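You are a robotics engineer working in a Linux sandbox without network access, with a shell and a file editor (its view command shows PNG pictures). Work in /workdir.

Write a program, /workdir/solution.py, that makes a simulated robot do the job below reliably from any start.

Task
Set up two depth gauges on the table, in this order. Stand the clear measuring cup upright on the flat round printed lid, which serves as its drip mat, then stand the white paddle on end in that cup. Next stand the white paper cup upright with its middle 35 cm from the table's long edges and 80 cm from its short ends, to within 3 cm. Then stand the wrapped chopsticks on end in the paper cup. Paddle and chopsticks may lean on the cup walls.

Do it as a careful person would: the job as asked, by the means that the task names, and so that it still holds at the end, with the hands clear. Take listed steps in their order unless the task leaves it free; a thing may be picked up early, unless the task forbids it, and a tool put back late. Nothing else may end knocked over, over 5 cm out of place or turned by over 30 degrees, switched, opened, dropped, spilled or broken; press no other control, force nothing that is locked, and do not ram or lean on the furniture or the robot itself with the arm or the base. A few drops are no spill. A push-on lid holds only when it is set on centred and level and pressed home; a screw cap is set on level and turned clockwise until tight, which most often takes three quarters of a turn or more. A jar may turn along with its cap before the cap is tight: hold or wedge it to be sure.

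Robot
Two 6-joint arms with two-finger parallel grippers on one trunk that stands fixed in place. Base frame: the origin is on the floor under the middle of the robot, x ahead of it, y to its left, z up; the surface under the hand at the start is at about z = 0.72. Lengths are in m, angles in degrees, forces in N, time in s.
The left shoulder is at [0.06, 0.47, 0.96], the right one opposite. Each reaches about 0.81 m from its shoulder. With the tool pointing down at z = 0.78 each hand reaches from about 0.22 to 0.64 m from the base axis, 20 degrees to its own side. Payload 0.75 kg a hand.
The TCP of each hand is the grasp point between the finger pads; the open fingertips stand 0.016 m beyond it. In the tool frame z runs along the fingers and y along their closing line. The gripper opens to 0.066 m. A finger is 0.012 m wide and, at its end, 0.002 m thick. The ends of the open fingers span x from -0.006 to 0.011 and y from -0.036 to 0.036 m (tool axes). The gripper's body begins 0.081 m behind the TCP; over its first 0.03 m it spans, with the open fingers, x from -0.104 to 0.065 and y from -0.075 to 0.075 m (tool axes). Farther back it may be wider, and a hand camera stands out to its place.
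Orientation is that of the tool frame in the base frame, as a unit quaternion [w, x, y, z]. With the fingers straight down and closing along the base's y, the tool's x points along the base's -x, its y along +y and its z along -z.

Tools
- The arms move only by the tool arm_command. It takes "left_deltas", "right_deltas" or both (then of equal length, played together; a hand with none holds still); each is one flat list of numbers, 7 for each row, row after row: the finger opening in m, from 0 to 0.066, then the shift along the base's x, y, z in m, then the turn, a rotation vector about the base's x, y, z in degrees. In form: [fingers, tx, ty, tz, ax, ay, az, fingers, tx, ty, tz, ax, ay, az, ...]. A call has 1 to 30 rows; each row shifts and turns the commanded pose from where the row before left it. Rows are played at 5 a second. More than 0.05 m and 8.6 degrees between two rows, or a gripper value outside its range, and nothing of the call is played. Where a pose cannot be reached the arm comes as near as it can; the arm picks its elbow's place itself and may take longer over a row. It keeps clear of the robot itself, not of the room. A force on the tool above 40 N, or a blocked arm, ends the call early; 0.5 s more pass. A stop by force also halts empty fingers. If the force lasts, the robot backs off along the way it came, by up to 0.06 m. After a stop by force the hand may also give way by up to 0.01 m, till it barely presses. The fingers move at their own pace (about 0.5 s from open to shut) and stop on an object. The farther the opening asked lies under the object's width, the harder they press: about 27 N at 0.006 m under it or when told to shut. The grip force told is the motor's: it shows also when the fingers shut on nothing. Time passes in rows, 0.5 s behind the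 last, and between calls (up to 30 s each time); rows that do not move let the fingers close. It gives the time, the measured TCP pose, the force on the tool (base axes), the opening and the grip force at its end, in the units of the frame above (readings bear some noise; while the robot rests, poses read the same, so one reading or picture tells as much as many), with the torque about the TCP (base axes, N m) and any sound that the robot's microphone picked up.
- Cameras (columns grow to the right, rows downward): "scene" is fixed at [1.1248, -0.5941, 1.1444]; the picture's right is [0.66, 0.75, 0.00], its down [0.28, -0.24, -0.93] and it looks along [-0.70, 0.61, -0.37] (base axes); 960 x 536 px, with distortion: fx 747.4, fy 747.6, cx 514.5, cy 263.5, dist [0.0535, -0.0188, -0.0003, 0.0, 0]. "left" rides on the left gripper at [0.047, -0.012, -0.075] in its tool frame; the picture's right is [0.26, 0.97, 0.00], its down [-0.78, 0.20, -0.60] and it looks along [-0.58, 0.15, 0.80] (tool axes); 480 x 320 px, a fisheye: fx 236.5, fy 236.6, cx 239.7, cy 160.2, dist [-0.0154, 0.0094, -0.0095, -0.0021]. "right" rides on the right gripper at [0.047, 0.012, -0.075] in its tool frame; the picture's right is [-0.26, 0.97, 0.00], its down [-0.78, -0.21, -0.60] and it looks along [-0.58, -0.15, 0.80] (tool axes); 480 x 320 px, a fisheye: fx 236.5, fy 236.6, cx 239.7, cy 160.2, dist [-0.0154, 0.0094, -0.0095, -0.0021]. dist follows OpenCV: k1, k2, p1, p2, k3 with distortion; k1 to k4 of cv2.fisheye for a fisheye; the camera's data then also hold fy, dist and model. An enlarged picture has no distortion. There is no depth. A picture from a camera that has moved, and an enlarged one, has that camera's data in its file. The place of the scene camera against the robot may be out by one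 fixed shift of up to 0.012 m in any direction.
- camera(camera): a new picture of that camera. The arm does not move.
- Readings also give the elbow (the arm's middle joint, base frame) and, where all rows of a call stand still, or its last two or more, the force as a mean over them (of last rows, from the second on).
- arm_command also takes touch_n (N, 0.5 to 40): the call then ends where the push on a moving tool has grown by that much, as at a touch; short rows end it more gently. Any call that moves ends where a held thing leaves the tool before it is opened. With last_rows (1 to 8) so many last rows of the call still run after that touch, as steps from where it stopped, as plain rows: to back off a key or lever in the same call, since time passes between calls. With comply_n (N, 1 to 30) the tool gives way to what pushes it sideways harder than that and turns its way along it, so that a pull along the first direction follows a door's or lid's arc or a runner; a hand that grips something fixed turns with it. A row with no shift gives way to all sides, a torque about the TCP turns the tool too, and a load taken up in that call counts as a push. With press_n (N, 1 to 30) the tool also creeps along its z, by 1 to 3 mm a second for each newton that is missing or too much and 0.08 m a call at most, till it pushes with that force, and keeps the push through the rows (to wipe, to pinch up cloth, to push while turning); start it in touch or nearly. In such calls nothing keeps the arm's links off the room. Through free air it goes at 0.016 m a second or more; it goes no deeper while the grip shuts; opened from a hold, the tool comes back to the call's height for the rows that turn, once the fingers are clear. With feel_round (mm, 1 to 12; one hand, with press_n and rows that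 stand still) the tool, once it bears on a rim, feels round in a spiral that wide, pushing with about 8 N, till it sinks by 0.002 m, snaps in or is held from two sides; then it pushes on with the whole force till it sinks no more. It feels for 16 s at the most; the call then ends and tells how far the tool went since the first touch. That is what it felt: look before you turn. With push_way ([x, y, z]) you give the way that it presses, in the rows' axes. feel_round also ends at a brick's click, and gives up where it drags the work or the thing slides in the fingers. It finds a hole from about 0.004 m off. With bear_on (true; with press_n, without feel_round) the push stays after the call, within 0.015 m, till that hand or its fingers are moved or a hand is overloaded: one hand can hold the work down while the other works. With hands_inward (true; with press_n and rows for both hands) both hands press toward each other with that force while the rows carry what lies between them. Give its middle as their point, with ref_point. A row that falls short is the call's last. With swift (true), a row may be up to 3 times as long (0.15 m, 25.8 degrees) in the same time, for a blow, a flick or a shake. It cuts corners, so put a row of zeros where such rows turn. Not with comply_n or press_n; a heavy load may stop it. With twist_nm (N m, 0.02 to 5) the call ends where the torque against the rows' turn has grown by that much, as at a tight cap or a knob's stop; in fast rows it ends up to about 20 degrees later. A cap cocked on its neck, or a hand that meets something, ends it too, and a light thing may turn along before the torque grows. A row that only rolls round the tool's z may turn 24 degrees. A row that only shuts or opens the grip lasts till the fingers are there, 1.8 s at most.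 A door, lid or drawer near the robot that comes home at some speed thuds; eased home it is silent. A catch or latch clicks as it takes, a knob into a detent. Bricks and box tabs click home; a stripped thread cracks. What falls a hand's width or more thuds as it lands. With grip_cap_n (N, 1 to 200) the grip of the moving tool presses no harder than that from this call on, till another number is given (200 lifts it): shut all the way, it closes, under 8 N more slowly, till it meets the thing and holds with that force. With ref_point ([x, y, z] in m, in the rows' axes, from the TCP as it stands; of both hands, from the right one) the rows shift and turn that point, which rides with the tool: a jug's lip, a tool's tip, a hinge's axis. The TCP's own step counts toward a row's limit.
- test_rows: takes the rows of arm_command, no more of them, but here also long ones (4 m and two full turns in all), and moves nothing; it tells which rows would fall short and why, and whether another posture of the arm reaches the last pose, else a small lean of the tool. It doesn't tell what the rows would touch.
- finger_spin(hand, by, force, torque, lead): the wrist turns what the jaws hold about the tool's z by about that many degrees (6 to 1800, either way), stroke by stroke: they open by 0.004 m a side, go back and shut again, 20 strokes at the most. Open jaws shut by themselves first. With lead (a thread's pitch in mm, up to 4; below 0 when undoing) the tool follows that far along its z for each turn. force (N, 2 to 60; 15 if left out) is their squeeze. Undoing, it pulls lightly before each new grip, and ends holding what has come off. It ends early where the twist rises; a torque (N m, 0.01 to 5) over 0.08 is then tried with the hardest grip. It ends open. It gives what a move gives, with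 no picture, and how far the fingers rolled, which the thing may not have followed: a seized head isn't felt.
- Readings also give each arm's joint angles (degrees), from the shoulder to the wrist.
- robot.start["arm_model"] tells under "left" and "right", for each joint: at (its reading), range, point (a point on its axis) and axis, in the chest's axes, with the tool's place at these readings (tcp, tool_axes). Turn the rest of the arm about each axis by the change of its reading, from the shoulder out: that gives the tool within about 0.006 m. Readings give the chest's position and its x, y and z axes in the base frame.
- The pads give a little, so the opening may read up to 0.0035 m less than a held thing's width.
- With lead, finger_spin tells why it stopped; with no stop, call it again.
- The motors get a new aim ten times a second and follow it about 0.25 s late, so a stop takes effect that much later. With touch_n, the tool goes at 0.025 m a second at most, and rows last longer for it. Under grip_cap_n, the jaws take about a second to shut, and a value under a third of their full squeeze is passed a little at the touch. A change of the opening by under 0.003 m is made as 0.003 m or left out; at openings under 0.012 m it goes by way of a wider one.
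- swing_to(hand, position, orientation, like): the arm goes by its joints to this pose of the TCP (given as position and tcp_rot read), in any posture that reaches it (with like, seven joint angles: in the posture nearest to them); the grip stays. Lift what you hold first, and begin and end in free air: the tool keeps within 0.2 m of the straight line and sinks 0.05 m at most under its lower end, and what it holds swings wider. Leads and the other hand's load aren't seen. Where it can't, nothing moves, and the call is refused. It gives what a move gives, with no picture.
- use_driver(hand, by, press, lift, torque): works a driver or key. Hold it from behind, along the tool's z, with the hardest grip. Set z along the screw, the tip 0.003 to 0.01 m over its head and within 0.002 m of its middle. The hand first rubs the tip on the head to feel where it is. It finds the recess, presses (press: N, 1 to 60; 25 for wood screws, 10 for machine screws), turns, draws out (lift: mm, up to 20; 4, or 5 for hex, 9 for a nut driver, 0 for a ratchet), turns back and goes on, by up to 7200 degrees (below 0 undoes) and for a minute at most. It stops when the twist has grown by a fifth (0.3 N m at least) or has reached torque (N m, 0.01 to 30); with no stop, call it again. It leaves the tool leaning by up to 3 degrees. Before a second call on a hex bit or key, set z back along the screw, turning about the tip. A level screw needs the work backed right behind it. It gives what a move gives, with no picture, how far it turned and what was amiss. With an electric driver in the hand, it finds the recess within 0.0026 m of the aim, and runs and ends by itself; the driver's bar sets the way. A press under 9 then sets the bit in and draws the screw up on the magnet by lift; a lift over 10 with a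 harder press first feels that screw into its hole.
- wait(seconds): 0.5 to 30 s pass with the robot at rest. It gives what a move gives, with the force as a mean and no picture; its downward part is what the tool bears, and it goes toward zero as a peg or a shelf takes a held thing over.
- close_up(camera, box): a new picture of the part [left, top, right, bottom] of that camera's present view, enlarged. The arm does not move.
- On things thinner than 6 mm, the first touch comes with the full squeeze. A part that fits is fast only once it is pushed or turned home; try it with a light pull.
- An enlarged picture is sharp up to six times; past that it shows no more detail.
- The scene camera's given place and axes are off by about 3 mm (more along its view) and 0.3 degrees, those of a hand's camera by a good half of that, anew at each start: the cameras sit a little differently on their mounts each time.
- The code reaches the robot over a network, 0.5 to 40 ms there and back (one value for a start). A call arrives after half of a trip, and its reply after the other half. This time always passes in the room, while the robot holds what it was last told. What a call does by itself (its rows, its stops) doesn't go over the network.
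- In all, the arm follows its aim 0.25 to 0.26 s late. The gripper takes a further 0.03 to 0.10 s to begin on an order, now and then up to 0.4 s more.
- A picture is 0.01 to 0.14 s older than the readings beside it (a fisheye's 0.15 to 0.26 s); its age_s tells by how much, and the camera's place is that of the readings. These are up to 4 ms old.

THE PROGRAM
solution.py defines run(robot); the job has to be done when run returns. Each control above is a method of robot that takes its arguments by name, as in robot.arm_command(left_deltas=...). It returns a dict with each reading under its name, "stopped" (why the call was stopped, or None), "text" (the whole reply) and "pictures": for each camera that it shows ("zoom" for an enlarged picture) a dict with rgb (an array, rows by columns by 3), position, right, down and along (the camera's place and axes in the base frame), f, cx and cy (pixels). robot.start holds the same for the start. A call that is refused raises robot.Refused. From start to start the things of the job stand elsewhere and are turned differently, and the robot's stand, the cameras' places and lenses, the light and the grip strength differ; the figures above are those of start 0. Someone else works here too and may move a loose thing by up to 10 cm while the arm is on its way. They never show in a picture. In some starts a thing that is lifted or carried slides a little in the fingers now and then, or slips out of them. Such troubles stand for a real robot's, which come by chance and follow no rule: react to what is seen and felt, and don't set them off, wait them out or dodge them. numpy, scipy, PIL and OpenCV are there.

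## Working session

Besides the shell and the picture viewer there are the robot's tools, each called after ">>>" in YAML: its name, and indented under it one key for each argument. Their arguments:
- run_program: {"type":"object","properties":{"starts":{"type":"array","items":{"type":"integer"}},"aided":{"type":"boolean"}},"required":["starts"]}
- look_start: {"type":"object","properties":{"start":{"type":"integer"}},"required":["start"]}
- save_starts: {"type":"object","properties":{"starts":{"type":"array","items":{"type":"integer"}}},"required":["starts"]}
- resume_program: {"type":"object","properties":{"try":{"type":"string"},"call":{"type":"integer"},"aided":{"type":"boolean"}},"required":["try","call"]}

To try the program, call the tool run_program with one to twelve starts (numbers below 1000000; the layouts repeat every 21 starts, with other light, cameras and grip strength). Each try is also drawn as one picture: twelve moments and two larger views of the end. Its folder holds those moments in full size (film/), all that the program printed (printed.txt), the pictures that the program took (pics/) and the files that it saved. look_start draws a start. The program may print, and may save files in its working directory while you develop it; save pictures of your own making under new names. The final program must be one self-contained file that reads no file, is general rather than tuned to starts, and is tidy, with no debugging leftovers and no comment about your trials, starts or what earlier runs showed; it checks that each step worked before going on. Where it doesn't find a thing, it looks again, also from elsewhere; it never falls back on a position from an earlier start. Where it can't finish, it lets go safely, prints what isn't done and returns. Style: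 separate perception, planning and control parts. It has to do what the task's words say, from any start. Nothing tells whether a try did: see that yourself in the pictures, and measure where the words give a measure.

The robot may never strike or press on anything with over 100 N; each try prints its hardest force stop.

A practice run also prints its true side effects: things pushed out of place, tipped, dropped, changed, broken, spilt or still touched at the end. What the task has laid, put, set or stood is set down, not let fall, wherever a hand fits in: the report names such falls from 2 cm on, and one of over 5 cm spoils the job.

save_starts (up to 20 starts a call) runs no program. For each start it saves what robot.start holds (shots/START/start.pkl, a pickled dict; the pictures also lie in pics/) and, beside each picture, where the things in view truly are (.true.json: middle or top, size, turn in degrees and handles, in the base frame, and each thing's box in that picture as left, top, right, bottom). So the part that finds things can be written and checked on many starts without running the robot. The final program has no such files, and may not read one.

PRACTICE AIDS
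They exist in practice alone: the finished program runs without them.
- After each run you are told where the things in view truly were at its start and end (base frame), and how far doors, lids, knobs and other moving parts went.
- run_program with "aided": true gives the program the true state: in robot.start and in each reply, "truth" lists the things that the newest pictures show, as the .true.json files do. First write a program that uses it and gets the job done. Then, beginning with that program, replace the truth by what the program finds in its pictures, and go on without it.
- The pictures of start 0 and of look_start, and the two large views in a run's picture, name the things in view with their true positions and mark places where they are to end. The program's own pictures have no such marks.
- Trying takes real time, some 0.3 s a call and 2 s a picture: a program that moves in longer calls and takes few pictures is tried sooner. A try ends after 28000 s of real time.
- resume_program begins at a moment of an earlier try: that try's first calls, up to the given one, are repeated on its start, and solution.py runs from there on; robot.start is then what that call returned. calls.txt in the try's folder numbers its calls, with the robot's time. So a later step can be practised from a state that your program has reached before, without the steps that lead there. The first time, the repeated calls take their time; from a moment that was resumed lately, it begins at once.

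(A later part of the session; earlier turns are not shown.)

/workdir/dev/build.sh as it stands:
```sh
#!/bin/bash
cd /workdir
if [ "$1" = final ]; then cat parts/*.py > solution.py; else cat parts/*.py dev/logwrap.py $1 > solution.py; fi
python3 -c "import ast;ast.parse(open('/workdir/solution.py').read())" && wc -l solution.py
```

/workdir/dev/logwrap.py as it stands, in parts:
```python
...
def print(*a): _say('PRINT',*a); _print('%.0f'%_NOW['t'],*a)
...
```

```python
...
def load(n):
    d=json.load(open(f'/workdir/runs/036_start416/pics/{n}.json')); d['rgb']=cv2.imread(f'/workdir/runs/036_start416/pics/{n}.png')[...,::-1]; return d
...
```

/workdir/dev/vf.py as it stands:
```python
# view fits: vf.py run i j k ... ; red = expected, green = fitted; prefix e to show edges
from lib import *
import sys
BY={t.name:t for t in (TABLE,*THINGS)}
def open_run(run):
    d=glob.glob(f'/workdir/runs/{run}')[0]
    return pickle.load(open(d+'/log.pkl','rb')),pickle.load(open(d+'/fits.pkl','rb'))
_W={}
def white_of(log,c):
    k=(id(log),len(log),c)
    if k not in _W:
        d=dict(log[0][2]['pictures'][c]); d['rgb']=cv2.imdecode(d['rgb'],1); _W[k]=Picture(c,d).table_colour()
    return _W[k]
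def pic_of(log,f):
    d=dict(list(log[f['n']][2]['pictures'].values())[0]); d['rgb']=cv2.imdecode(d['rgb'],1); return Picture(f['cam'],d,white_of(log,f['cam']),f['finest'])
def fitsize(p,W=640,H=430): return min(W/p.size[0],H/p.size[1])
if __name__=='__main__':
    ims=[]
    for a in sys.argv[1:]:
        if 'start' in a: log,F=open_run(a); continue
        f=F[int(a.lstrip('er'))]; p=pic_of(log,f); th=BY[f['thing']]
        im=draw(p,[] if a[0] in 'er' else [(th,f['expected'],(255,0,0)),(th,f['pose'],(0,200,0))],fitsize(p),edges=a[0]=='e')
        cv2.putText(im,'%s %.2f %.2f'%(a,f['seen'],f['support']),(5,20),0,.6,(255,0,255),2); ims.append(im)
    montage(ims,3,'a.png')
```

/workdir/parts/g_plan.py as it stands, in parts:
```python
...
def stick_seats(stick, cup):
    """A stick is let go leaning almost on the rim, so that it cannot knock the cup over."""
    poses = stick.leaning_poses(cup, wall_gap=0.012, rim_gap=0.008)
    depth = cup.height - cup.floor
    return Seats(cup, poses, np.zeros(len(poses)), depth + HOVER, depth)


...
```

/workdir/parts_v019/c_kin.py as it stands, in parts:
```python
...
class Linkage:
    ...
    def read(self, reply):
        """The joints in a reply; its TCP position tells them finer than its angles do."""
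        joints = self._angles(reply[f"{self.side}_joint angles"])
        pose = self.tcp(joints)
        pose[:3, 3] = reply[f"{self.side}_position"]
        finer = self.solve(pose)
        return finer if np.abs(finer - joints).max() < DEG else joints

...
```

```bash
cd /workdir; ls runs/042_start11/pics | tr '\n' ' '; python3 - <<'E'
import cv2, numpy as np
d='runs/042_start11/pics/'
a=cv2.imread(d+'111_right.png'); b=cv2.imread(d+'114_right.png')
s1=cv2.imread(d+'112_scene.png'); s2=cv2.imread(d+'116_scene.png')
top=np.hstack([a,b]); 
cv2.imwrite('/tmp/v.png', np.vstack([top, s1]))
E
```

```text
000_left.json 000_left.png 000_right.json 000_right.png 000_scene.json 000_scene.png 002_left.json 002_left.png 005_right.json 005_right.png 007_left.json 007_left.png 010_right.json 010_right.png 012_left.json 012_left.png 015_right.json 015_right.png 016_scene.json 016_scene.png 017_zoom.json 017_zoom.png 018_zoom.json 018_zoom.png 019_zoom.json 019_zoom.png 020_zoom.json 020_zoom.png 022_zoom.json 022_zoom.png 025_right.json 025_right.png 026_scene.json 026_scene.png 028_right.json 028_right.png 029_scene.json 029_scene.png 035_right.json 035_right.png 036_scene.json 036_scene.png 038_right.json 038_right.png 039_scene.json 039_scene.png 041_right.json 041_right.png 042_scene.json 042_scene.png 054_right.json 054_right.png 055_scene.json 055_scene.png 059_left.json 059_left.png 060_scene.json 060_scene.png 062_left.json 062_left.png 063_scene.json 063_scene.png 074_left.json 074_left.png 075_scene.json 075_scene.png 076_zoom.json 076_zoom.png 079_left.json 079_left.png 080_scene.json 080_scene.png 082_left.json 082_left.png 083_scene.json 083_scene.png 094_left.json 094_left.png 095_scene.json 095_scene.png 099_right.json 099_right.png 100_scene.json 100_scene.png 102_right.json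 102_right.png 103_scene.json 103_scene.png 111_right.json 111_right.png 112_scene.json 112_scene.png 114_right.json 114_right.png 115_zoom.json 115_zoom.png 116_scene.json 116_scene.png 119_right.json 119_right.png 120_scene.json 120_scene.png 128_right.json 128_right.png 129_scene.json 129_scene.png 133_right.json 133_right.png 134_scene.json 134_scene.png 136_right.json 136_right.png 137_scene.json 137_scene.png 139_right.json 139_right.png 140_scene.json 140_scene.png 144_right.json 144_right.png 145_scene.json 145_scene.png 147_right.json 147_right.png 148_scene.json 148_scene.png 151_right.json 151_right.png 152_scene.json 152_scene.png 164_right.json 164_right.png 165_scene.json 165_scene.png 166_zoom.json 166_zoom.png 170_left.json 170_left.png 171_scene.json 171_scene.png 173_left.json 173_left.png 174_scene.json 174_scene.png 182_left.json 182_left.png 183_scene.json 183_scene.png 186_left.json 186_left.png 187_scene.json 187_scene.png 190_left.json 190_left.png 191_scene.json 191_scene.png 192_zoom.json 192_zoom.png 199_left.json 199_left.png 200_scene.json 200_scene.png 204_left.json 204_left.png 205_zoom.json 205_zoom.png 206_scene.json 206_scene.png 207_zoom.json 207_zoom.png 208_zoom.json 208_zoom.png 209_left.json 209_left.png 210_zoom.json 210_zoom.png 211_right.json 211_right.png 212_zoom.json 212_zoom.png 213_scene.json 213_scene.png 214_zoom.json 214_zoom.png 215_zoom.json 215_zoom.png 216_zoom.json 216_zoom.png 217_zoom.json 217_zoom.png 218_left.json 218_left.png 219_zoom.json 219_zoom.png 220_zoom.json 220_zoom.png 221_zoom.json 221_zoom.png 222_zoom.json 222_zoom.png 223_right.json 223_right.png 224_zoom.json 224_zoom.png 225_zoom.json 225_zoom.png 226_zoom.json 226_zoom.png 227_zoom.json 227_zoom.png 231_left.json 231_left.png 232_zoom.json 232_zoom.png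 233_zoom.json 233_zoom.png 234_zoom.json 234_zoom.png 235_scene.json 235_scene.png 237_scene.json 237_scene.png 
```

View /workdir/runs/042_start11/film.png

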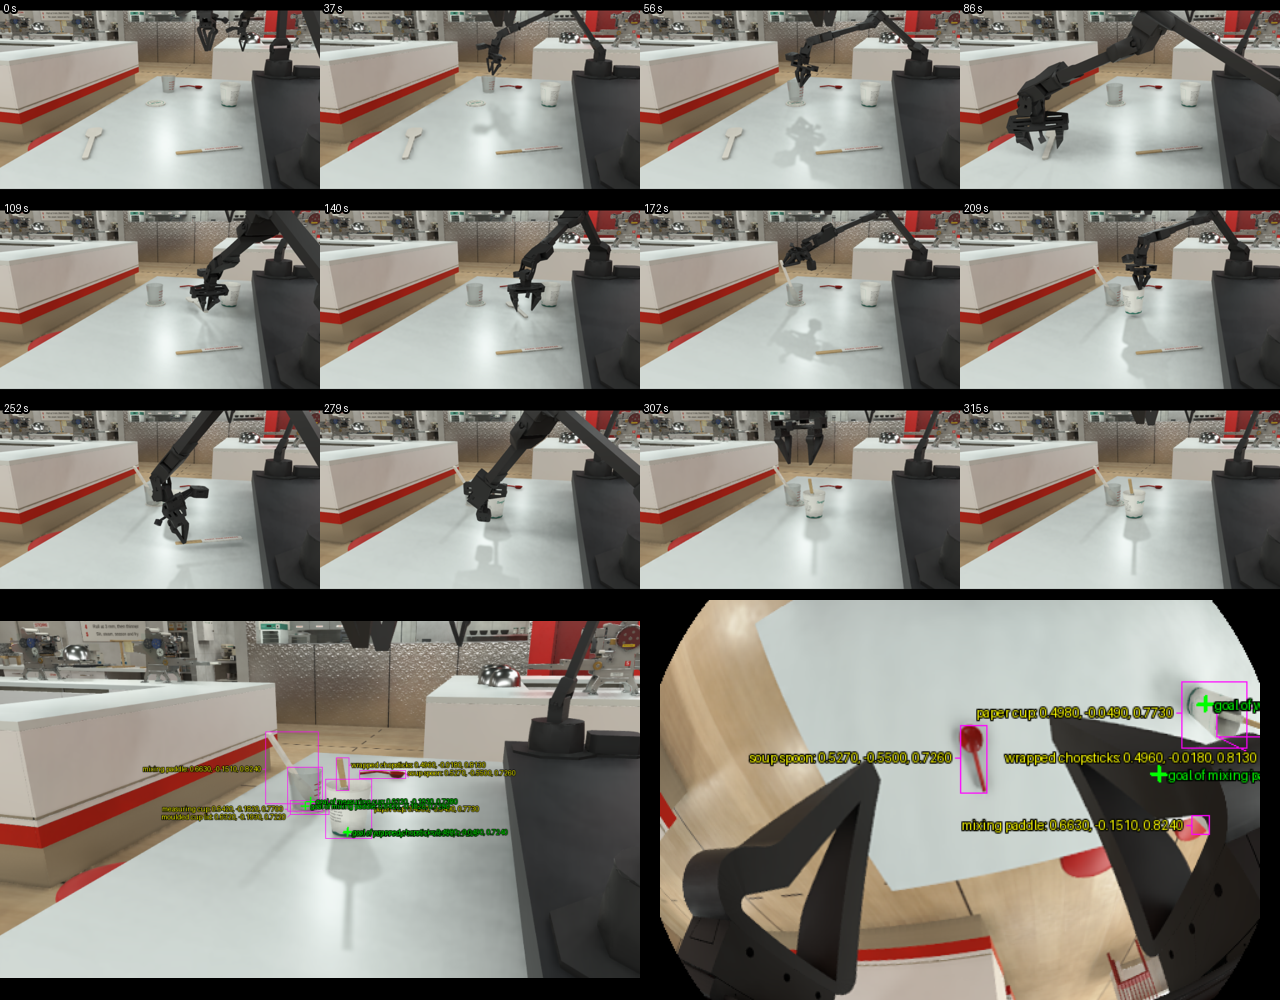

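```bash
cd /workdir; cat dev/health.py; cat dev/logwrap.py | head -90
```

```text
from vf import *
import os,re
for d in sorted(glob.glob('../runs/%s*'%sys.argv[1])):
    log=pickle.load(open(d+'/log.pkl','rb')); tr=open(d+'/trace.txt').read().split('\n'); out=[]
    held={}; cur=None; th=None
    for l in tr:
        m=re.match(r' *([\d.]+) #(\d+) +(.*)',l)
        if not m: continue
        if m[3].startswith('PLAN') and 'none' not in m[3]: th=m[3].split()[2][:5]
        if re.match(r'fingers . 0 ->',m[3]): cur=th
        held[int(m[2])]=cur
        if re.match(r'fingers . 0\.0[24]',m[3]): cur=None
        e=re.search(r'(fit\d+ .. \w+) .*(OK|INCUP).* err \[(.*?)\]',m[3])
        if e and float(m[1])>30 and length(np.float64(e[3].split()))>13: out.append('%s %s err[%s]'%(m[1],e[1],e[3]))
    last={}; t=0
    for i,(n,kw,r) in enumerate(log):
        t=r.get('t',t)
        for x in r.get('truth',[]):
            if x['name'] in list(NAMES)+['soup spoon'] and 'centre' in x:
                c=np.array(x['centre']); o=last.get(x['name'])
                if o is not None and length(c-o[0])>.005 and not any(held.get(k) and held[k] in x['name'] for k in range(o[1],i+1)):
                    out.append('%.0f MOVE %s %s tilt %s'%(t,x['name'][-9:],np.round((c-o[0])*1000).astype(int),x['tilt']))
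                last[x['name']]=(c,i)
    print(d[8:],'; '.join(out)[:600])


# ---- development only ----
import pickle as _pk, time as _time, traceback as _tb
_LOG=[]; _TXT=[]; _NOW={'t':0,'truth':{}, 'n':0}
_NAMES={'measuring cup':MEASURING_CUP,'paper cup':PAPER_CUP,'moulded cup lid':LID,'mixing paddle':PADDLE,'wrapped chopsticks':CHOPSTICKS,'first drawing table':TABLE}
_MM=np.array([1000]*3+[1/DEG]*3)
def _f(v,d=1): return '['+' '.join('%.*f'%(d,x) for x in np.ravel(v))+']'
def _say(*a): _TXT.append('%6.1f #%d '%(_NOW['t'],_NOW['n'])+' '.join(map(str,a)))
def _pack(r):
    r=dict(r); r['pictures']={c:{**d,'rgb':cv2.imencode('.png',np.asarray(d['rgb']))[1]} for c,d in r.get('pictures',{}).items()}; return r
class _Rec:
    def __init__(s,robot): s._r=robot; s.start=robot.start; s.Refused=robot.Refused; s._note('start',{},robot.start)
    def _note(s,n,kw,r):
        _LOG.append((n,kw,_pack(r))); _NOW['t']=r.get('t',_NOW['t']); _NOW['n']=len(_LOG)-1
        for t in r.get('truth',[]):
            if t['name'] in _NAMES: _NOW['truth'][_NAMES[t['name']]]=t
        if r.get('stopped') or r.get('heard'): _say('!!!',r.get('stopped'),r.get('heard'))
    def __getattr__(s,n):
        def call(**kw):
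            r=getattr(s._r,n)(**kw); s._note(n,kw,r); return r
        return call
def _err(B,th):
    t=_NOW['truth'].get(th)
    if not B.knows(th): return ''
    P=B.pose(th); c=(P@shift(z=th.height/2))[:3,3]
    o='at '+_f(c,3)
    if th is not TABLE and not th.is_round: o+=' yaw %.0f elev %.1f'%(heading(P[:3,0])/DEG,np.arcsin(P[2,0])/DEG)
    if t: o+=' err '+_f((c-t.get('centre',t.get('top')))*1000)+' tilt %.1f/%s'%(np.arccos(min(1,P[2,2]))/DEG,t.get('tilt'))
    return o
_FITS=[]
def _wrap(cls,name,after=None,before=None):
    f=getattr(cls,name)
    def g(*a,**k):
        if before: before(*a,**k)
        t=_time.process_time(); r=f(*a,**k); _NOW['dt']=_time.process_time()-t
        if after: after(r,*a,**k)
        return r
    setattr(cls,name,g)
def _pic(r,s,camera,data,white=None,finest_focal=np.inf): s.n=_NOW['n']; s.finest=finest_focal
_wrap(Picture,'__init__',_pic)
def _fit(r,s,picture,thing,expected,spread,covered=False,guesses=1000):
    if guesses<=200: return
    s.thing=thing; _NOW['fit']=s
    _FITS.append(dict(n=picture.n,cam=picture.camera,finest=picture.finest,thing=thing.name,expected=expected,spread=spread,covered=np.packbits(s.hidden),pose=s.pose,seen=s.seen,support=s.support,surprise=s.surprise,ok=False,held=getattr(_NOW['job'].belief.holder.get(thing),'name',_NOW['job'].belief.holder.get(thing))))
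    _say('   fit%d %s%s %-6s seen %.2f sup %.2f sur %.0f tint %.2f'%(len(_FITS)-1,picture.camera[0],'w' if picture.lens else 'z',thing.name[:6],s.seen,s.support,s.surprise,0 if thing is TABLE else picture.tint(thing,s.pose)),_f(s.step*_MM,0))
_wrap(Fit,'__init__',_fit)
def _abs(r,B,fit,slopes): _FITS[-1]['ok']=True; _TXT[-1]+=' OK '+_err(B,fit.thing)+(' sd '+_f(B.sigmas(TABLE)[:2]*1000,0) if fit.thing is TABLE else '')
_wrap(Belief,'absorb',_abs)
def _loo(r,B,th,leeway=1):
    if leeway and _tb.extract_stack()[-3].name=='measure': _TXT[-1]+=' LOOSE'
_wrap(Belief,'loosen',_loo)
def _lean(r,B,th,cup,pose):
    if _tb.extract_stack()[-3].name=='measure': _TXT[-1]+=' INCUP '+_err(B,th)
_wrap(Belief,'lean',_lean)
def _fol(r,A,w,pace):
    B=A.belief; q=B.joints[A.side]; H=B.hand(A.side); G=B.hand(A.side,w[-1]); last=_LOG[-1][2]
    _say(' move',A.side[0],'to',_f(G[:3,3],3),'q',_f(q/DEG,0),'off',_f((H[:3,3]-G[:3,3])*1000),'%.1fdeg'%(length(step_between(G,H)[3:])/DEG),'F',_f(last.get(A.side+'_contact_force',[0]),0),'w %.4f'%A.width,'drag %.0f'%A.drag)
_wrap(Arm,'_follow',_fol)
_wrap(Arm,'set_fingers',lambda r,A,o,**k:_say(' fingers',A.side[0],o,'->',A.width,_LOG[-1][2].get(A.side+'_grip_force')))
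def _nm(m,P,thing,base):
    if not m: return _say('PLAN none')
    T=P.belief.pose(thing)@m.reach
    _say('PLAN',m.side,thing.name,'->',m.seats.base.name,'(relay)' if len(m.seats.poses)==100 else '','hold',_f(m.hold[:3,3],3),'z',_f(T[:3,2],2),'skew',_f(step_between(m.hold,m.reach)[3:]/DEG,0),'cost %.1f'%m.cost,'%.1fs'%_NOW['dt'])
_wrap(Planner,'next_move',_nm)
_wrap(Arm,'wipe',lambda r,A,o:_fol(r,A,[A.joints],0))
for _n in ('draw_in','pick','place','locate','free_hands','lift_clear','put_down'): _wrap(Job,_n,before=lambda *a,_n=_n,**k:_say(_n.upper()))
_wrap(Eyes,'search',lambda r,E,th,c:_say('SEARCH',c,[t.name for t in th],'missing',[t.name for t in E.belief.doubted],'%.1fs'%_NOW['dt']))
_wrap(Job,'take_stock',lambda r,J:_say('TODO',[t.name for t in J.to_do]))
_wrap(Job,'__init__',lambda r,J,robot:_NOW.update(job=J))
_print=print
def print(*a): _say('PRINT',*a); _print('%.0f'%_NOW['t'],*a)
_run=run
def run(robot):
    try: _run(_Rec(robot))
    except Exception: print(_tb.format_exc()[-900:])
    finally:
        B=_NOW['job'].belief
        for th in (TABLE,*THINGS): _say('END',th.name,_err(B,th))
        for s in SIDES: _say(s,'offset',_f(B.mean[B.at[s,'offset']]/DEG),'base',_f(B.mean[B.at[s,'base']]*1000),'mount',_f(B.mean[B.at[s,'mount']]*_MM))
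        _say('scene',_f(B.mean[B.at['scene']]*_MM),'cpu %.0f'%_time.process_time())
        open('trace.txt','w').write('\n'.join(_TXT)+'\n'); _pk.dump(_FITS,open('fits.pkl','wb')); _pk.dump(_LOG,open('log.pkl','wb'))
```

```bash
cd /workdir/dev; cat > t_rock.py <<'E'
import glob,re,pickle,sys,numpy as np
from multiprocessing import Pool
def one(d):
    try:
        tr=open(d+'/trace.txt').read().split('\n')
        if not any(' err [' in l for l in tr): return []
        log=pickle.load(open(d+'/log.pkl','rb'))
    except Exception: return []
    out=[]; plan=None
    for l in tr:
        m=re.match(r' *([\d.]+) #(\d+) +(.*)',l)
        if not m: continue
        if m[3].startswith('PLAN'): plan=m[3]
        if plan and 'paddle -> measuring' in plan and re.match(r'fingers . 0\.04',m[3]):
            n=int(m[2])
            def tru(name,rng):
                for k in rng:
                    for x in log[k][2].get('truth',[]):
                        if x['name']==name: return x
            before=range(n-1,max(n-8,0),-1); after=range(min(n+3,len(log)),min(n+12,len(log)))
            c0,c1=tru('measuring cup',before),tru('measuring cup',after)
            p0,p1=tru('mixing paddle',before),tru('mixing paddle',after)
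            cm=tru('measuring cup',[n])
            if c0 and c1 and p0 and p1:
                s=(np.array(c1['centre'])-c0['centre'])*1000
                r0=(np.array(p0['centre'])-c0['centre'])*1000; r1=(np.array(p1['centre'])-c1['centre'])*1000
                out.append((d[8:],np.hypot(*s[:2]),p0['tilt'],p1['tilt'],np.hypot(*r0[:2]),r0[2],np.hypot(*r1[:2]),r1[2],cm['tilt'] if cm else None))
    return out
if __name__=='__main__':
    ds=[d for d in sorted(glob.glob('../runs/0*')) if int(d[8:11])>=int(sys.argv[1])]
    with Pool(4) as p: R=sum(p.map(one,ds),[])
    print(len(R)); sh=np.array([r[1] for r in R]); print(np.percentile(sh,[50,75,90,95,100]).round(1))
    for r in sorted(R,key=lambda r:-r[1])[:25]: print('%-14s shift %.1f tilt %s->%s  r0 %.0f z0 %.0f  r1 %.0f z1 %.0f midtilt %s'%r)
    print('...')
    for r in sorted(R,key=lambda r:r[1])[:12]: print('%-14s shift %.1f tilt %s->%s  r0 %.0f z0 %.0f  r1 %.0f z1 %.0f midtilt %s'%r)
    pickle.dump(R,open('/tmp/rock.pkl','wb'))
E
timeout 560 python3 t_rock.py 20
```

```text
40
[ 3.   3.7  4.5  5.1 12. ]
042_start11    shift 12.0 tilt 69->57  r0 30 z0 67  r1 37 z1 54 midtilt 0
042_start517   shift 6.3 tilt 111->122  r0 29 z0 68  r1 37 z1 54 midtilt 0
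041_start510   shift 5.0 tilt 111->122  r0 30 z0 66  r1 36 z1 54 midtilt 0
032_start123   shift 5.0 tilt 68->57  r0 29 z0 63  r1 37 z1 54 midtilt 0
034_start321   shift 4.5 tilt 69->58  r0 30 z0 64  r1 37 z1 54 midtilt 0
042_start503   shift 4.5 tilt 111->123  r0 30 z0 63  r1 37 z1 54 midtilt 0
042_start507   shift 4.2 tilt 110->122  r0 30 z0 66  r1 37 z1 54 midtilt 0
042_start514   shift 4.2 tilt 71->58  r0 30 z0 64  r1 38 z1 54 midtilt 0
037_start416   shift 4.1 tilt 111->121  r0 30 z0 66  r1 36 z1 55 midtilt 0
041_start416   shift 4.1 tilt 111->122  r0 26 z0 69  r1 37 z1 54 midtilt 0
022_start212   shift 3.6 tilt 68->58  r0 29 z0 64  r1 37 z1 54 midtilt 0
034_start315   shift 3.6 tilt 69->59  r0 31 z0 72  r1 37 z1 55 midtilt 0
042_start39    shift 3.6 tilt 111->122  r0 32 z0 64  r1 37 z1 54 midtilt 0
034_start319   shift 3.2 tilt 111->123  r0 32 z0 63  r1 37 z1 54 midtilt 0
038_start416   shift 3.2 tilt 111->122  r0 32 z0 69  r1 37 z1 54 midtilt 0
041_start29    shift 3.2 tilt 112->122  r0 31 z0 62  r1 37 z1 55 midtilt 0
041_start516   shift 3.2 tilt 111->122  r0 30 z0 66  r1 36 z1 54 midtilt 0
041_start519   shift 3.2 tilt 111->122  r0 31 z0 63  r1 37 z1 54 midtilt 0
034_start316   shift 3.2 tilt 110->122  r0 29 z0 67  r1 37 z1 55 midtilt 0
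041_start39    shift 3.0 tilt 69->57  r0 27 z0 63  r1 37 z1 54 midtilt 0
042_start22    shift 3.0 tilt 69->58  r0 29 z0 63  r1 37 z1 54 midtilt 0
041_start11    shift 2.8 tilt 69->57  r0 31 z0 66  r1 36 z1 54 midtilt 0
041_start20    shift 2.8 tilt 111->122  r0 31 z0 66  r1 38 z1 54 midtilt 0
042_start500   shift 2.8 tilt 110->121  r0 32 z0 65  r1 36 z1 55 midtilt 0
034_start312   shift 2.2 tilt 113->122  r0 30 z0 64  r1 37 z1 54 midtilt 0
...
022_start214   shift 0.0 tilt 111->121  r0 32 z0 63  r1 37 z1 55 midtilt 0
022_start219   shift 0.0 tilt 0->0  r0 393 z0 -46  r1 393 z1 -46 midtilt 0
022_start219   shift 1.0 tilt 111->122  r0 34 z0 63  r1 36 z1 55 midtilt 0
034_start317   shift 1.0 tilt 69->59  r0 29 z0 63  r1 36 z1 55 midtilt 0
034_start318   shift 1.0 tilt 110->122  r0 31 z0 64  r1 37 z1 54 midtilt 0
031_start217   shift 1.4 tilt 111->121  r0 30 z0 64  r1 36 z1 55 midtilt 0
034_start313   shift 1.4 tilt 70->59  r0 31 z0 66  r1 36 z1 55 midtilt 0
034_start320   shift 1.4 tilt 111->121  r0 31 z0 63  r1 36 z1 55 midtilt 0
041_start22    shift 2.0 tilt 69->58  r0 30 z0 63  r1 37 z1 54 midtilt 0
041_start38    shift 2.0 tilt 111->123  r0 33 z0 66  r1 37 z1 54 midtilt 0
042_start416   shift 2.0 tilt 111->121  r0 31 z0 64  r1 36 z1 55 midtilt 0
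042_start512   shift 2.0 tilt 111->122  r0 32 z0 70  r1 37 z1 54 midtilt 0
```

```bash
cd /workdir; cd dev; python3 - <<'E'
import pickle,numpy as np
log=pickle.load(open('../runs/042_start11/log.pkl','rb'))
for k in range(104,118):
    r=log[k][2]
    t={x['name']:x for x in r.get('truth',[])}
    print(k,log[k][0],r.get('t'),[(n[:7],t[n]['centre'],t[n]['tilt'],t[n].get('turn')) for n in ('measuring cup','mixing paddle','moulded cup lid') if n in t], r.get('heard'))
E
```

```text
104 camera None [('measuri', [0.634, -0.191, 0.77], 0, None), ('mixing ', [0.652, -0.168, 0.941], 69, None), ('moulded', [0.632, -0.193, 0.722], 0, None)] None
105 arm_command 165.2 [('measuri', [0.634, -0.191, 0.77], 0, None), ('mixing ', [0.651, -0.168, 0.853], 70, None), ('moulded', [0.632, -0.193, 0.722], 0, None)] None
106 arm_command 166.7 [('measuri', [0.634, -0.191, 0.77], 0, None), ('mixing ', [0.65, -0.167, 0.842], 69, None), ('moulded', [0.632, -0.193, 0.722], 0, None)] None
107 arm_command 168.1 [('measuri', [0.634, -0.191, 0.77], 0, None), ('mixing ', [0.654, -0.166, 0.844], 69, None), ('moulded', [0.632, -0.193, 0.722], 0, None)] None
108 arm_command 169.4 [('measuri', [0.634, -0.191, 0.77], 0, None), ('mixing ', [0.653, -0.166, 0.842], 69, None), ('moulded', [0.632, -0.193, 0.722], 0, None)] None
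109 arm_command 170.8 [('measuri', [0.634, -0.191, 0.77], 0, None), ('mixing ', [0.653, -0.167, 0.837], 69, None), ('moulded', [0.632, -0.193, 0.722], 0, None)] None
110 arm_command 171.7 [('measuri', [0.634, -0.191, 0.77], 0, None), ('mixing ', [0.652, -0.167, 0.837], 69, None), ('moulded', [0.632, -0.193, 0.722], 0, None)] None
111 camera None [('measuri', [0.634, -0.191, 0.77], 0, None), ('mixing ', [0.652, -0.167, 0.837], 69, None), ('moulded', [0.632, -0.193, 0.722], 0, None)] None
112 camera None [('measuri', [0.634, -0.191, 0.77], 0, None), ('mixing ', [0.652, -0.167, 0.837], 69, None), ('moulded', [0.632, -0.193, 0.722], 0, None)] None
113 arm_command 174.6 [('measuri', [0.642, -0.182, 0.77], 0, None), ('mixing ', [0.663, -0.151, 0.824], 57, None), ('moulded', [0.632, -0.193, 0.722], 0, None)] None
114 arm_command 178.2 [('measuri', [0.642, -0.182, 0.77], 0, None), ('mixing ', [0.663, -0.151, 0.824], 57, None), ('moulded', [0.632, -0.193, 0.722], 0, None)] None
115 arm_command 179.9 [('measuri', [0.642, -0.182, 0.77], 0, None), ('mixing ', [0.663, -0.151, 0.824], 57, None), ('moulded', [0.632, -0.193, 0.722], 0, None)] None
116 camera None [('measuri', [0.642, -0.182, 0.77], 0, None), ('mixing ', [0.663, -0.151, 0.824], 57, None), ('moulded', [0.632, -0.193, 0.722], 0, None)] None
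117 camera None [('measuri', [0.642, -0.182, 0.77], 0, None), ('mixing ', [0.663, -0.151, 0.824], 57, None), ('moulded', [0.632, -0.193, 0.722], 0, None)] None
```

```bash
cd /workdir; cp -r parts parts_v042; cat parts/*.py > dev/solution_042.py; sed -i 's/wall_gap=0.012, rim_gap=0.008/wall_gap=0.008, rim_gap=0.005/' parts/g_plan.py; grep -n "wall_gap" parts/*.py; dev/build.sh
```

```text
parts/b_things.py:84:    def leaning_poses(self, cup, wall_gap=0.0, rim_gap=0.0):
parts/b_things.py:87:        foot = cup.foot - 0.002 - 0.35 * self.half_width - wall_gap
parts/g_plan.py:84:    poses = stick.leaning_poses(cup, wall_gap=0.008, rim_gap=0.005)
1818 solution.py
```

>>> run_program:
  starts: [11,517,510,123,321,503,507,514,416,212,315,39]
  aided: true

```text
start 11: the program ran to its end; ended at 314 s after 203 calls; force stops 0; side effects: none; picture: runs/043_start11/film.png
truly, at the start (base frame, m): measuring cup middle [0.636, -0.433, 0.765], turned -135.0 degrees; moulded cup lid middle [0.631, -0.193, 0.722], turned -135.0 degrees; mixing paddle middle [0.697, 0.262, 0.724], turned -66.0 degrees; beaker top [0.636, -0.433, 0.724], turned -135.0 degrees; paper cup middle [0.283, -0.26, 0.773], turned 96.0 degrees; first drawing table top [0.5, -0.05, 0.72], turned 180.0 degrees; wrapped chopsticks middle [0.314, 0.215, 0.722], turned -153.0 degrees; line cup top [0.283, -0.26, 0.724], turned 96.0 degrees; soup spoon middle [0.527, -0.55, 0.726], turned 180.0 degrees
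truly, at the end (base frame, m): measuring cup middle [0.632, -0.196, 0.77], turned -108.0 degrees; moulded cup lid middle [0.632, -0.195, 0.722], turned -135.0 degrees; mixing paddle middle [0.625, -0.232, 0.825], turned 79.0 degrees; beaker top [0.632, -0.196, 0.729], turned -108.0 degrees; paper cup middle [0.498, -0.045, 0.773], turned -139.0 degrees; first drawing table top [0.5, -0.05, 0.72], turned 180.0 degrees; wrapped chopsticks middle [0.5, -0.014, 0.813], turned -91.0 degrees; line cup top [0.498, -0.045, 0.724], turned -139.0 degrees; soup spoon middle [0.527, -0.55, 0.726], turned 180.0 degrees
191 Setback: lost sight of the paper cup.

start 517: the program ran to its end; ended at 287 s after 185 calls; force stops 0; side effects: none; picture: runs/043_start517/film.png
truly, at the start (base frame, m): measuring cup middle [0.736, -0.306, 0.765], turned 13.0 degrees; moulded cup lid middle [0.62, -0.105, 0.722], turned -124.0 degrees; mixing paddle middle [0.692, 0.201, 0.724], turned 117.0 degrees; beaker top [0.736, -0.306, 0.724], turned 13.0 degrees; paper cup middle [0.329, -0.356, 0.773], turned -10.0 degrees; first drawing table top [0.45, 0.0, 0.72], turned 180.0 degrees; wrapped chopsticks middle [0.383, 0.095, 0.722], turned 9.0 degrees; line cup top [0.329, -0.356, 0.724], turned -10.0 degrees
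truly, at the end (base frame, m): measuring cup middle [0.619, -0.112, 0.77], turned 40.0 degrees; moulded cup lid middle [0.62, -0.105, 0.722], turned -124.0 degrees; mixing paddle middle [0.608, -0.147, 0.825], turned 72.0 degrees; beaker top [0.619, -0.112, 0.729], turned 40.0 degrees; paper cup middle [0.449, -0.004, 0.773], turned -75.0 degrees; first drawing table top [0.45, 0.0, 0.72], turned 180.0 degrees; wrapped chopsticks middle [0.455, -0.034, 0.813], turned 103.0 degrees; line cup top [0.449, -0.004, 0.724], turned -75.0 degrees; soup spoon middle [0.555, -0.545, 0.726], turned 180.0 degrees

start 510: the program ran to its end; ended at 328 s after 222 calls; force stops 0; side effects: none; picture: runs/043_start510/film.png
truly, at the start (base frame, m): measuring cup middle [0.442, -0.348, 0.765], turned -21.0 degrees; moulded cup lid middle [0.536, -0.175, 0.722], turned -115.0 degrees; mixing paddle middle [0.577, 0.274, 0.724], turned -132.0 degrees; beaker top [0.442, -0.348, 0.724], turned -21.0 degrees; paper cup middle [0.259, -0.239, 0.773], turned 89.0 degrees; first drawing table top [0.5, -0.05, 0.72], turned -180.0 degrees; wrapped chopsticks middle [0.319, 0.211, 0.722], turned -61.0 degrees; line cup top [0.259, -0.239, 0.724], turned 89.0 degrees; soup spoon middle [0.464, -0.55, 0.726], turned 180.0 degrees
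truly, at the end (base frame, m): measuring cup middle [0.538, -0.176, 0.77], turned -37.0 degrees; moulded cup lid middle [0.536, -0.175, 0.722], turned -115.0 degrees; mixing paddle middle [0.569, -0.195, 0.825], turned 148.0 degrees; beaker top [0.538, -0.176, 0.729], turned -37.0 degrees; paper cup middle [0.499, -0.044, 0.773], turned -35.0 degrees; first drawing table top [0.5, -0.05, 0.72], turned -180.0 degrees; wrapped chopsticks middle [0.495, -0.013, 0.813], turned -87.0 degrees; line cup top [0.499, -0.044, 0.724], turned -35.0 degrees; soup spoon middle [0.464, -0.55, 0.726], turned 180.0 degrees

start 123: the program ran to its end; ended at 302 s after 195 calls; force stops 0; side effects: none; picture: runs/043_start123/film.png
truly, at the start (base frame, m): measuring cup middle [0.683, -0.497, 0.765], turned -125.0 degrees; moulded cup lid middle [0.683, -0.296, 0.722], turned 36.0 degrees; mixing paddle middle [0.677, 0.211, 0.724], turned 93.0 degrees; beaker top [0.683, -0.497, 0.724], turned -125.0 degrees; paper cup middle [0.333, -0.372, 0.773], turned -117.0 degrees; first drawing table top [0.5, 0.0, 0.72], turned 180.0 degrees; wrapped chopsticks middle [0.425, 0.118, 0.722], turned 163.0 degrees; line cup top [0.333, -0.372, 0.724], turned -117.0 degrees
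truly, at the end (base frame, m): measuring cup middle [0.683, -0.3, 0.77], turned -105.0 degrees; moulded cup lid middle [0.683, -0.296, 0.722], turned 36.0 degrees; mixing paddle middle [0.663, -0.331, 0.824], turned 57.0 degrees; beaker top [0.683, -0.3, 0.729], turned -105.0 degrees; paper cup middle [0.498, 0.004, 0.773], turned -177.0 degrees; first drawing table top [0.5, 0.0, 0.72], turned 180.0 degrees; wrapped chopsticks middle [0.51, -0.024, 0.813], turned -66.0 degrees; line cup top [0.498, 0.004, 0.724], turned -177.0 degrees
34 Setback: lost sight of the measuring cup.

start 321: the program ran to its end; ended at 335 s after 219 calls; force stops 0; side effects: none; picture: runs/043_start321/film.png
truly, at the start (base frame, m): measuring cup middle [0.442, -0.348, 0.765], turned -21.0 degrees; moulded cup lid middle [0.536, -0.175, 0.722], turned -115.0 degrees; mixing paddle middle [0.577, 0.274, 0.724], turned -132.0 degrees; beaker top [0.442, -0.348, 0.724], turned -21.0 degrees; paper cup middle [0.259, -0.239, 0.773], turned 89.0 degrees; first drawing table top [0.5, -0.05, 0.72], turned 180.0 degrees; wrapped chopsticks middle [0.319, 0.211, 0.722], turned -61.0 degrees; line cup top [0.259, -0.239, 0.724], turned 89.0 degrees; soup spoon middle [0.464, -0.55, 0.726], turned 180.0 degrees
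truly, at the end (base frame, m): measuring cup middle [0.536, -0.175, 0.77], turned -36.0 degrees; moulded cup lid middle [0.537, -0.175, 0.722], turned -115.0 degrees; mixing paddle middle [0.566, -0.196, 0.825], turned 146.0 degrees; beaker top [0.536, -0.175, 0.729], turned -36.0 degrees; paper cup middle [0.5, -0.049, 0.773], turned -6.0 degrees; first drawing table top [0.5, -0.05, 0.72], turned 180.0 degrees; wrapped chopsticks middle [0.5, -0.018, 0.813], turned -93.0 degrees; line cup top [0.5, -0.049, 0.724], turned -6.0 degrees; soup spoon middle [0.464, -0.55, 0.726], turned 180.0 degrees

start 503: the program ran to its end; ended at 328 s after 219 calls; force stops 0; side effects: none; picture: runs/043_start503/film.png
truly, at the start (base frame, m): measuring cup middle [0.747, -0.36, 0.765], turned 179.0 degrees; moulded cup lid middle [0.669, -0.242, 0.722], turned -174.0 degrees; mixing paddle middle [0.622, 0.313, 0.724], turned 17.0 degrees; beaker top [0.747, -0.36, 0.724], turned 179.0 degrees; paper cup middle [0.403, -0.297, 0.773], turned 59.0 degrees; first drawing table top [0.45, 0.0, 0.72], turned 180.0 degrees; wrapped chopsticks middle [0.399, 0.347, 0.722], turned -75.0 degrees; line cup top [0.403, -0.297, 0.724], turned 59.0 degrees; soup spoon middle [0.555, -0.572, 0.726], turned 180.0 degrees
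truly, at the end (base frame, m): measuring cup middle [0.671, -0.243, 0.77], turned -158.0 degrees; moulded cup lid middle [0.666, -0.244, 0.722], turned -174.0 degrees; mixing paddle middle [0.662, -0.279, 0.824], turned 75.0 degrees; beaker top [0.671, -0.243, 0.729], turned -158.0 degrees; paper cup middle [0.449, 0.002, 0.773], turned 130.0 degrees; first drawing table top [0.45, 0.0, 0.72], turned 180.0 degrees; wrapped chopsticks middle [0.477, -0.011, 0.813], turned 155.0 degrees; line cup top [0.449, 0.002, 0.724], turned 130.0 degrees; soup spoon middle [0.555, -0.572, 0.726], turned 180.0 degrees

start 507: the program ran to its end; ended at 314 s after 203 calls; force stops 0; side effects: none; picture: runs/043_start507/film.png
truly, at the start (base frame, m): measuring cup middle [0.59, -0.469, 0.765], turned -179.0 degrees; moulded cup lid middle [0.663, -0.19, 0.722], turned 163.0 degrees; mixing paddle middle [0.546, 0.153, 0.724], turned -64.0 degrees; beaker top [0.59, -0.469, 0.724], turned -179.0 degrees; paper cup middle [0.265, -0.357, 0.773], turned 92.0 degrees; first drawing table top [0.5, -0.05, 0.72], turned -180.0 degrees; wrapped chopsticks middle [0.411, 0.116, 0.722], turned 89.0 degrees; line cup top [0.265, -0.357, 0.724], turned 92.0 degrees; soup spoon middle [0.555, -0.55, 0.726], turned 180.0 degrees
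truly, at the end (base frame, m): measuring cup middle [0.66, -0.19, 0.77], turned -135.0 degrees; moulded cup lid middle [0.661, -0.191, 0.722], turned 163.0 degrees; mixing paddle middle [0.636, -0.218, 0.825], turned 50.0 degrees; beaker top [0.66, -0.19, 0.729], turned -135.0 degrees; paper cup middle [0.499, -0.047, 0.773], turned -132.0 degrees; first drawing table top [0.5, -0.05, 0.72], turned -180.0 degrees; wrapped chopsticks middle [0.498, -0.016, 0.813], turned 92.0 degrees; line cup top [0.499, -0.047, 0.724], turned -132.0 degrees
147 Setback: the paddle slipped out of the fingers.

start 514: the program ran to its end; ended at 333 s after 220 calls; force stops 0; side effects: none; picture: runs/043_start514/film.png
truly, at the start (base frame, m): measuring cup middle [0.666, -0.506, 0.765], turned -25.0 degrees; moulded cup lid middle [0.577, -0.312, 0.722], turned 132.0 degrees; mixing paddle middle [0.532, 0.204, 0.724], turned -169.0 degrees; beaker top [0.666, -0.506, 0.724], turned -25.0 degrees; paper cup middle [0.409, -0.263, 0.773], turned 44.0 degrees; first drawing table top [0.5, -0.15, 0.72], turned -180.0 degrees; wrapped chopsticks middle [0.296, 0.011, 0.722], turned -159.0 degrees; line cup top [0.409, -0.263, 0.724], turned 44.0 degrees; soup spoon middle [0.567, -0.65, 0.726], turned 180.0 degrees
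truly, at the end (base frame, m): measuring cup middle [0.583, -0.316, 0.77], turned -32.0 degrees; moulded cup lid middle [0.578, -0.313, 0.722], turned 132.0 degrees; mixing paddle middle [0.616, -0.333, 0.825], turned 153.0 degrees; beaker top [0.583, -0.316, 0.729], turned -32.0 degrees; paper cup middle [0.498, -0.156, 0.773], turned 78.0 degrees; first drawing table top [0.5, -0.15, 0.72], turned -180.0 degrees; wrapped chopsticks middle [0.492, -0.127, 0.813], turned -84.0 degrees; line cup top [0.498, -0.156, 0.724], turned 78.0 degrees
36 Setback: the measuring cup moved.
258 Setback: the chopsticks slipped out of the fingers.

start 416: the program ran to its end; ended at 340 s after 228 calls; force stops 0; side effects: none; picture: runs/043_start416/film.png
truly, at the start (base frame, m): measuring cup middle [0.521, -0.313, 0.765], turned 84.0 degrees; moulded cup lid middle [0.671, -0.176, 0.722], turned 143.0 degrees; mixing paddle middle [0.55, 0.126, 0.724], turned -103.0 degrees; beaker top [0.521, -0.313, 0.724], turned 84.0 degrees; paper cup middle [0.382, -0.306, 0.773], turned -161.0 degrees; first drawing table top [0.5, -0.05, 0.72], turned 180.0 degrees; wrapped chopsticks middle [0.377, 0.225, 0.722], turned 45.0 degrees; line cup top [0.382, -0.306, 0.724], turned -161.0 degrees; soup spoon middle [0.605, -0.585, 0.726], turned 180.0 degrees
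truly, at the end (base frame, m): measuring cup middle [0.672, -0.173, 0.77], turned 22.0 degrees; moulded cup lid middle [0.671, -0.175, 0.722], turned 144.0 degrees; mixing paddle middle [0.658, -0.207, 0.824], turned 69.0 degrees; beaker top [0.672, -0.173, 0.729], turned 22.0 degrees; paper cup middle [0.498, -0.052, 0.773], turned -89.0 degrees; first drawing table top [0.5, -0.05, 0.72], turned 180.0 degrees; wrapped chopsticks middle [0.5, -0.021, 0.813], turned 84.0 degrees; line cup top [0.498, -0.052, 0.724], turned -89.0 degrees

start 212: the program ran to its end; ended at 288 s after 189 calls; force stops 1, the hardest at 40 N; side effects: none; picture: runs/043_start212/film.png
truly, at the start (base frame, m): measuring cup middle [0.678, -0.451, 0.765], turned 57.0 degrees; moulded cup lid middle [0.471, -0.278, 0.722], turned -172.0 degrees; mixing paddle middle [0.678, 0.221, 0.724], turned -72.0 degrees; beaker top [0.678, -0.451, 0.724], turned 57.0 degrees; paper cup middle [0.331, -0.278, 0.773], turned -70.0 degrees; first drawing table top [0.45, -0.1, 0.72], turned 180.0 degrees; wrapped chopsticks middle [0.311, 0.286, 0.722], turned -64.0 degrees; line cup top [0.331, -0.278, 0.724], turned -70.0 degrees; soup spoon middle [0.604, -0.6, 0.726], turned 180.0 degrees
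truly, at the end (base frame, m): measuring cup middle [0.476, -0.277, 0.77], turned 104.0 degrees; moulded cup lid middle [0.474, -0.276, 0.722], turned -172.0 degrees; mixing paddle middle [0.501, -0.304, 0.825], turned 132.0 degrees; beaker top [0.476, -0.277, 0.729], turned 104.0 degrees; paper cup middle [0.447, -0.1, 0.773], turned -2.0 degrees; first drawing table top [0.45, -0.1, 0.72], turned 180.0 degrees; wrapped chopsticks middle [0.447, -0.069, 0.813], turned 85.0 degrees; line cup top [0.447, -0.1, 0.724], turned -2.0 degrees

start 315: the program ran to its end; ended at 288 s after 185 calls; force stops 0; side effects: none; picture: runs/043_start315/film.png
truly, at the start (base frame, m): measuring cup middle [0.588, -0.372, 0.765], turned 52.0 degrees; moulded cup lid middle [0.499, -0.19, 0.722], turned -179.0 degrees; mixing paddle middle [0.605, 0.312, 0.724], turned -125.0 degrees; beaker top [0.588, -0.372, 0.724], turned 52.0 degrees; paper cup middle [0.27, -0.278, 0.773], turned 115.0 degrees; first drawing table top [0.5, -0.05, 0.72], turned 180.0 degrees; wrapped chopsticks middle [0.293, 0.104, 0.722], turned 164.0 degrees; line cup top [0.27, -0.278, 0.724], turned 115.0 degrees; soup spoon middle [0.487, -0.55, 0.726], turned 180.0 degrees
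truly, at the end (base frame, m): measuring cup middle [0.501, -0.194, 0.77], turned 80.0 degrees; moulded cup lid middle [0.499, -0.19, 0.722], turned -180.0 degrees; mixing paddle middle [0.526, -0.221, 0.824], turned 133.0 degrees; beaker top [0.501, -0.194, 0.729], turned 80.0 degrees; paper cup middle [0.498, -0.05, 0.773], turned -124.0 degrees; first drawing table top [0.5, -0.05, 0.72], turned 180.0 degrees; wrapped chopsticks middle [0.493, -0.019, 0.814], turned -85.0 degrees; line cup top [0.498, -0.05, 0.724], turned -124.0 degrees; soup spoon middle [0.487, -0.55, 0.726], turned 180.0 degrees

start 39: the program ran to its end; ended at 350 s after 222 calls; force stops 0; side effects: none; picture: runs/043_start39/film.png
truly, at the start (base frame, m): measuring cup middle [0.683, -0.497, 0.765], turned -125.0 degrees; moulded cup lid middle [0.683, -0.296, 0.722], turned 36.0 degrees; mixing paddle middle [0.677, 0.211, 0.724], turned 93.0 degrees; beaker top [0.683, -0.497, 0.724], turned -125.0 degrees; paper cup middle [0.333, -0.372, 0.773], turned -117.0 degrees; first drawing table top [0.5, 0.0, 0.72], turned -180.0 degrees; wrapped chopsticks middle [0.425, 0.118, 0.722], turned 164.0 degrees; line cup top [0.333, -0.372, 0.724], turned -117.0 degrees
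truly, at the end (base frame, m): measuring cup middle [0.682, -0.3, 0.77], turned -112.0 degrees; moulded cup lid middle [0.682, -0.297, 0.722], turned 36.0 degrees; mixing paddle middle [0.659, -0.329, 0.824], turned 53.0 degrees; beaker top [0.682, -0.3, 0.729], turned -112.0 degrees; paper cup middle [0.494, 0.004, 0.773], turned 179.0 degrees; first drawing table top [0.5, 0.0, 0.72], turned -180.0 degrees; wrapped chopsticks middle [0.507, -0.025, 0.813], turned -64.0 degrees; line cup top [0.494, 0.004, 0.724], turned 179.0 degrees
67 Setback: lost sight of the measuring cup.
```

```bash
cd /workdir; grep -n "wall_gap=0" parts/g_plan.py; wc -l solution.py; cd dev; timeout 280 python3 t_rock.py 43 | head -16; timeout 280 python3 health.py 043
```

```text
84:    poses = stick.leaning_poses(cup, wall_gap=0.008, rim_gap=0.005)
1818 solution.py
12
[2.9 3.8 5.3 6.6 8.1]
043_start503   shift 8.1 tilt 125->122  r0 41 z0 69  r1 36 z1 54 midtilt 0
043_start315   shift 5.4 tilt 65->58  r0 33 z0 67  r1 37 z1 54 midtilt 0
043_start39    shift 4.5 tilt 114->122  r0 35 z0 67  r1 37 z1 54 midtilt 0
043_start514   shift 3.6 tilt 65->59  r0 32 z0 63  r1 37 z1 55 midtilt 0
043_start517   shift 3.2 tilt 114->121  r0 36 z0 64  r1 37 z1 55 midtilt 0
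043_start11    shift 3.0 tilt 114->122  r0 35 z0 62  r1 37 z1 55 midtilt 0
043_start507   shift 2.8 tilt 115->121  r0 34 z0 63  r1 37 z1 55 midtilt 0
043_start510   shift 2.8 tilt 65->59  r0 32 z0 61  r1 36 z1 55 midtilt 0
043_start123   shift 2.2 tilt 114->122  r0 34 z0 61  r1 37 z1 54 midtilt 0
043_start212   shift 2.2 tilt 65->58  r0 33 z0 66  r1 37 z1 55 midtilt 0
043_start416   shift 1.4 tilt 115->122  r0 34 z0 61  r1 37 z1 54 midtilt 0
043_start321   shift 0.0 tilt 65->59  r0 33 z0 61  r1 37 z1 55 midtilt 0
...
043_start321   shift 0.0 tilt 65->59  r0 33 z0 61  r1 37 z1 55 midtilt 0
043_start11 191 MOVE paper cup [ -3 -95   0] tilt 0
043_start123 40.1 fit17 sw paper err[7.1 17.3 1.1]; 40.1 fit25 sz measur err[2.3 21.5 2.0]; 47.0 fit27 rw measur err[3.5 12.9 0.7]; 47.0 fit28 sw measur err[3.4 13.4 0.8]; 49.8 fit30 rw measur err[3.1 13.2 0.8]; 49.8 fit31 sw measur err[3.1 13.5 0.9]; 56.7 fit33 rw measur err[5.3 11.9 -0.5]; 78.3 fit50 sw paper err[8.0 13.4 0.8]; 113.8 fit71 lw paper err[5.3 11.9 0.1]; 118.8 fit77 lw paper err[6.5 14.1 0.9]; 132.2 fit83 lw paper err[6.2 12.8 0.5]; 132.2 fit87 sw paper err[6.0 12.4 1.1]; 34 MOVE uring cup [ 26 -57   0] tilt 0
043_start212 
043_start315 164 MOVE uring cup [ 2 -5  0] tilt 0
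043_start321 
043_start39 56.1 fit14 sz paper err[-5.3 -12.5 -0.6]; 67 MOVE uring cup [ 61  60   0] tilt 0
043_start416 
043_start503 159 MOVE uring cup [  7  13   0] tilt 0; 167 MOVE uring cup [ 4  7  0] tilt 0; 196 MOVE ng paddle [-11   6   4] tilt 119; 198 MOVE ng paddle [-1 -1 23] tilt 119; 200 MOVE ng paddle [  2   1  10] tilt 120; 204 MOVE ng paddle [ -9 -22  -9] tilt 121; 207 MOVE ng paddle [ 0 -8  6] tilt 123; 209 MOVE ng paddle [ -4  -5 -10] tilt 122; 214 MOVE ng paddle [  3   4 -15] tilt 122; 217 MOVE ng paddle [-4 -2 -5] tilt 121; 220 MOVE ng paddle [ 4 -3 -1] tilt 122
043_start507 
043_start510 
043_start514 35.8 fit15 rw measur err[15.2 -6.1 1.2]; 36 MOVE uring cup [-48  37   0] tilt 0
043_start517 
```

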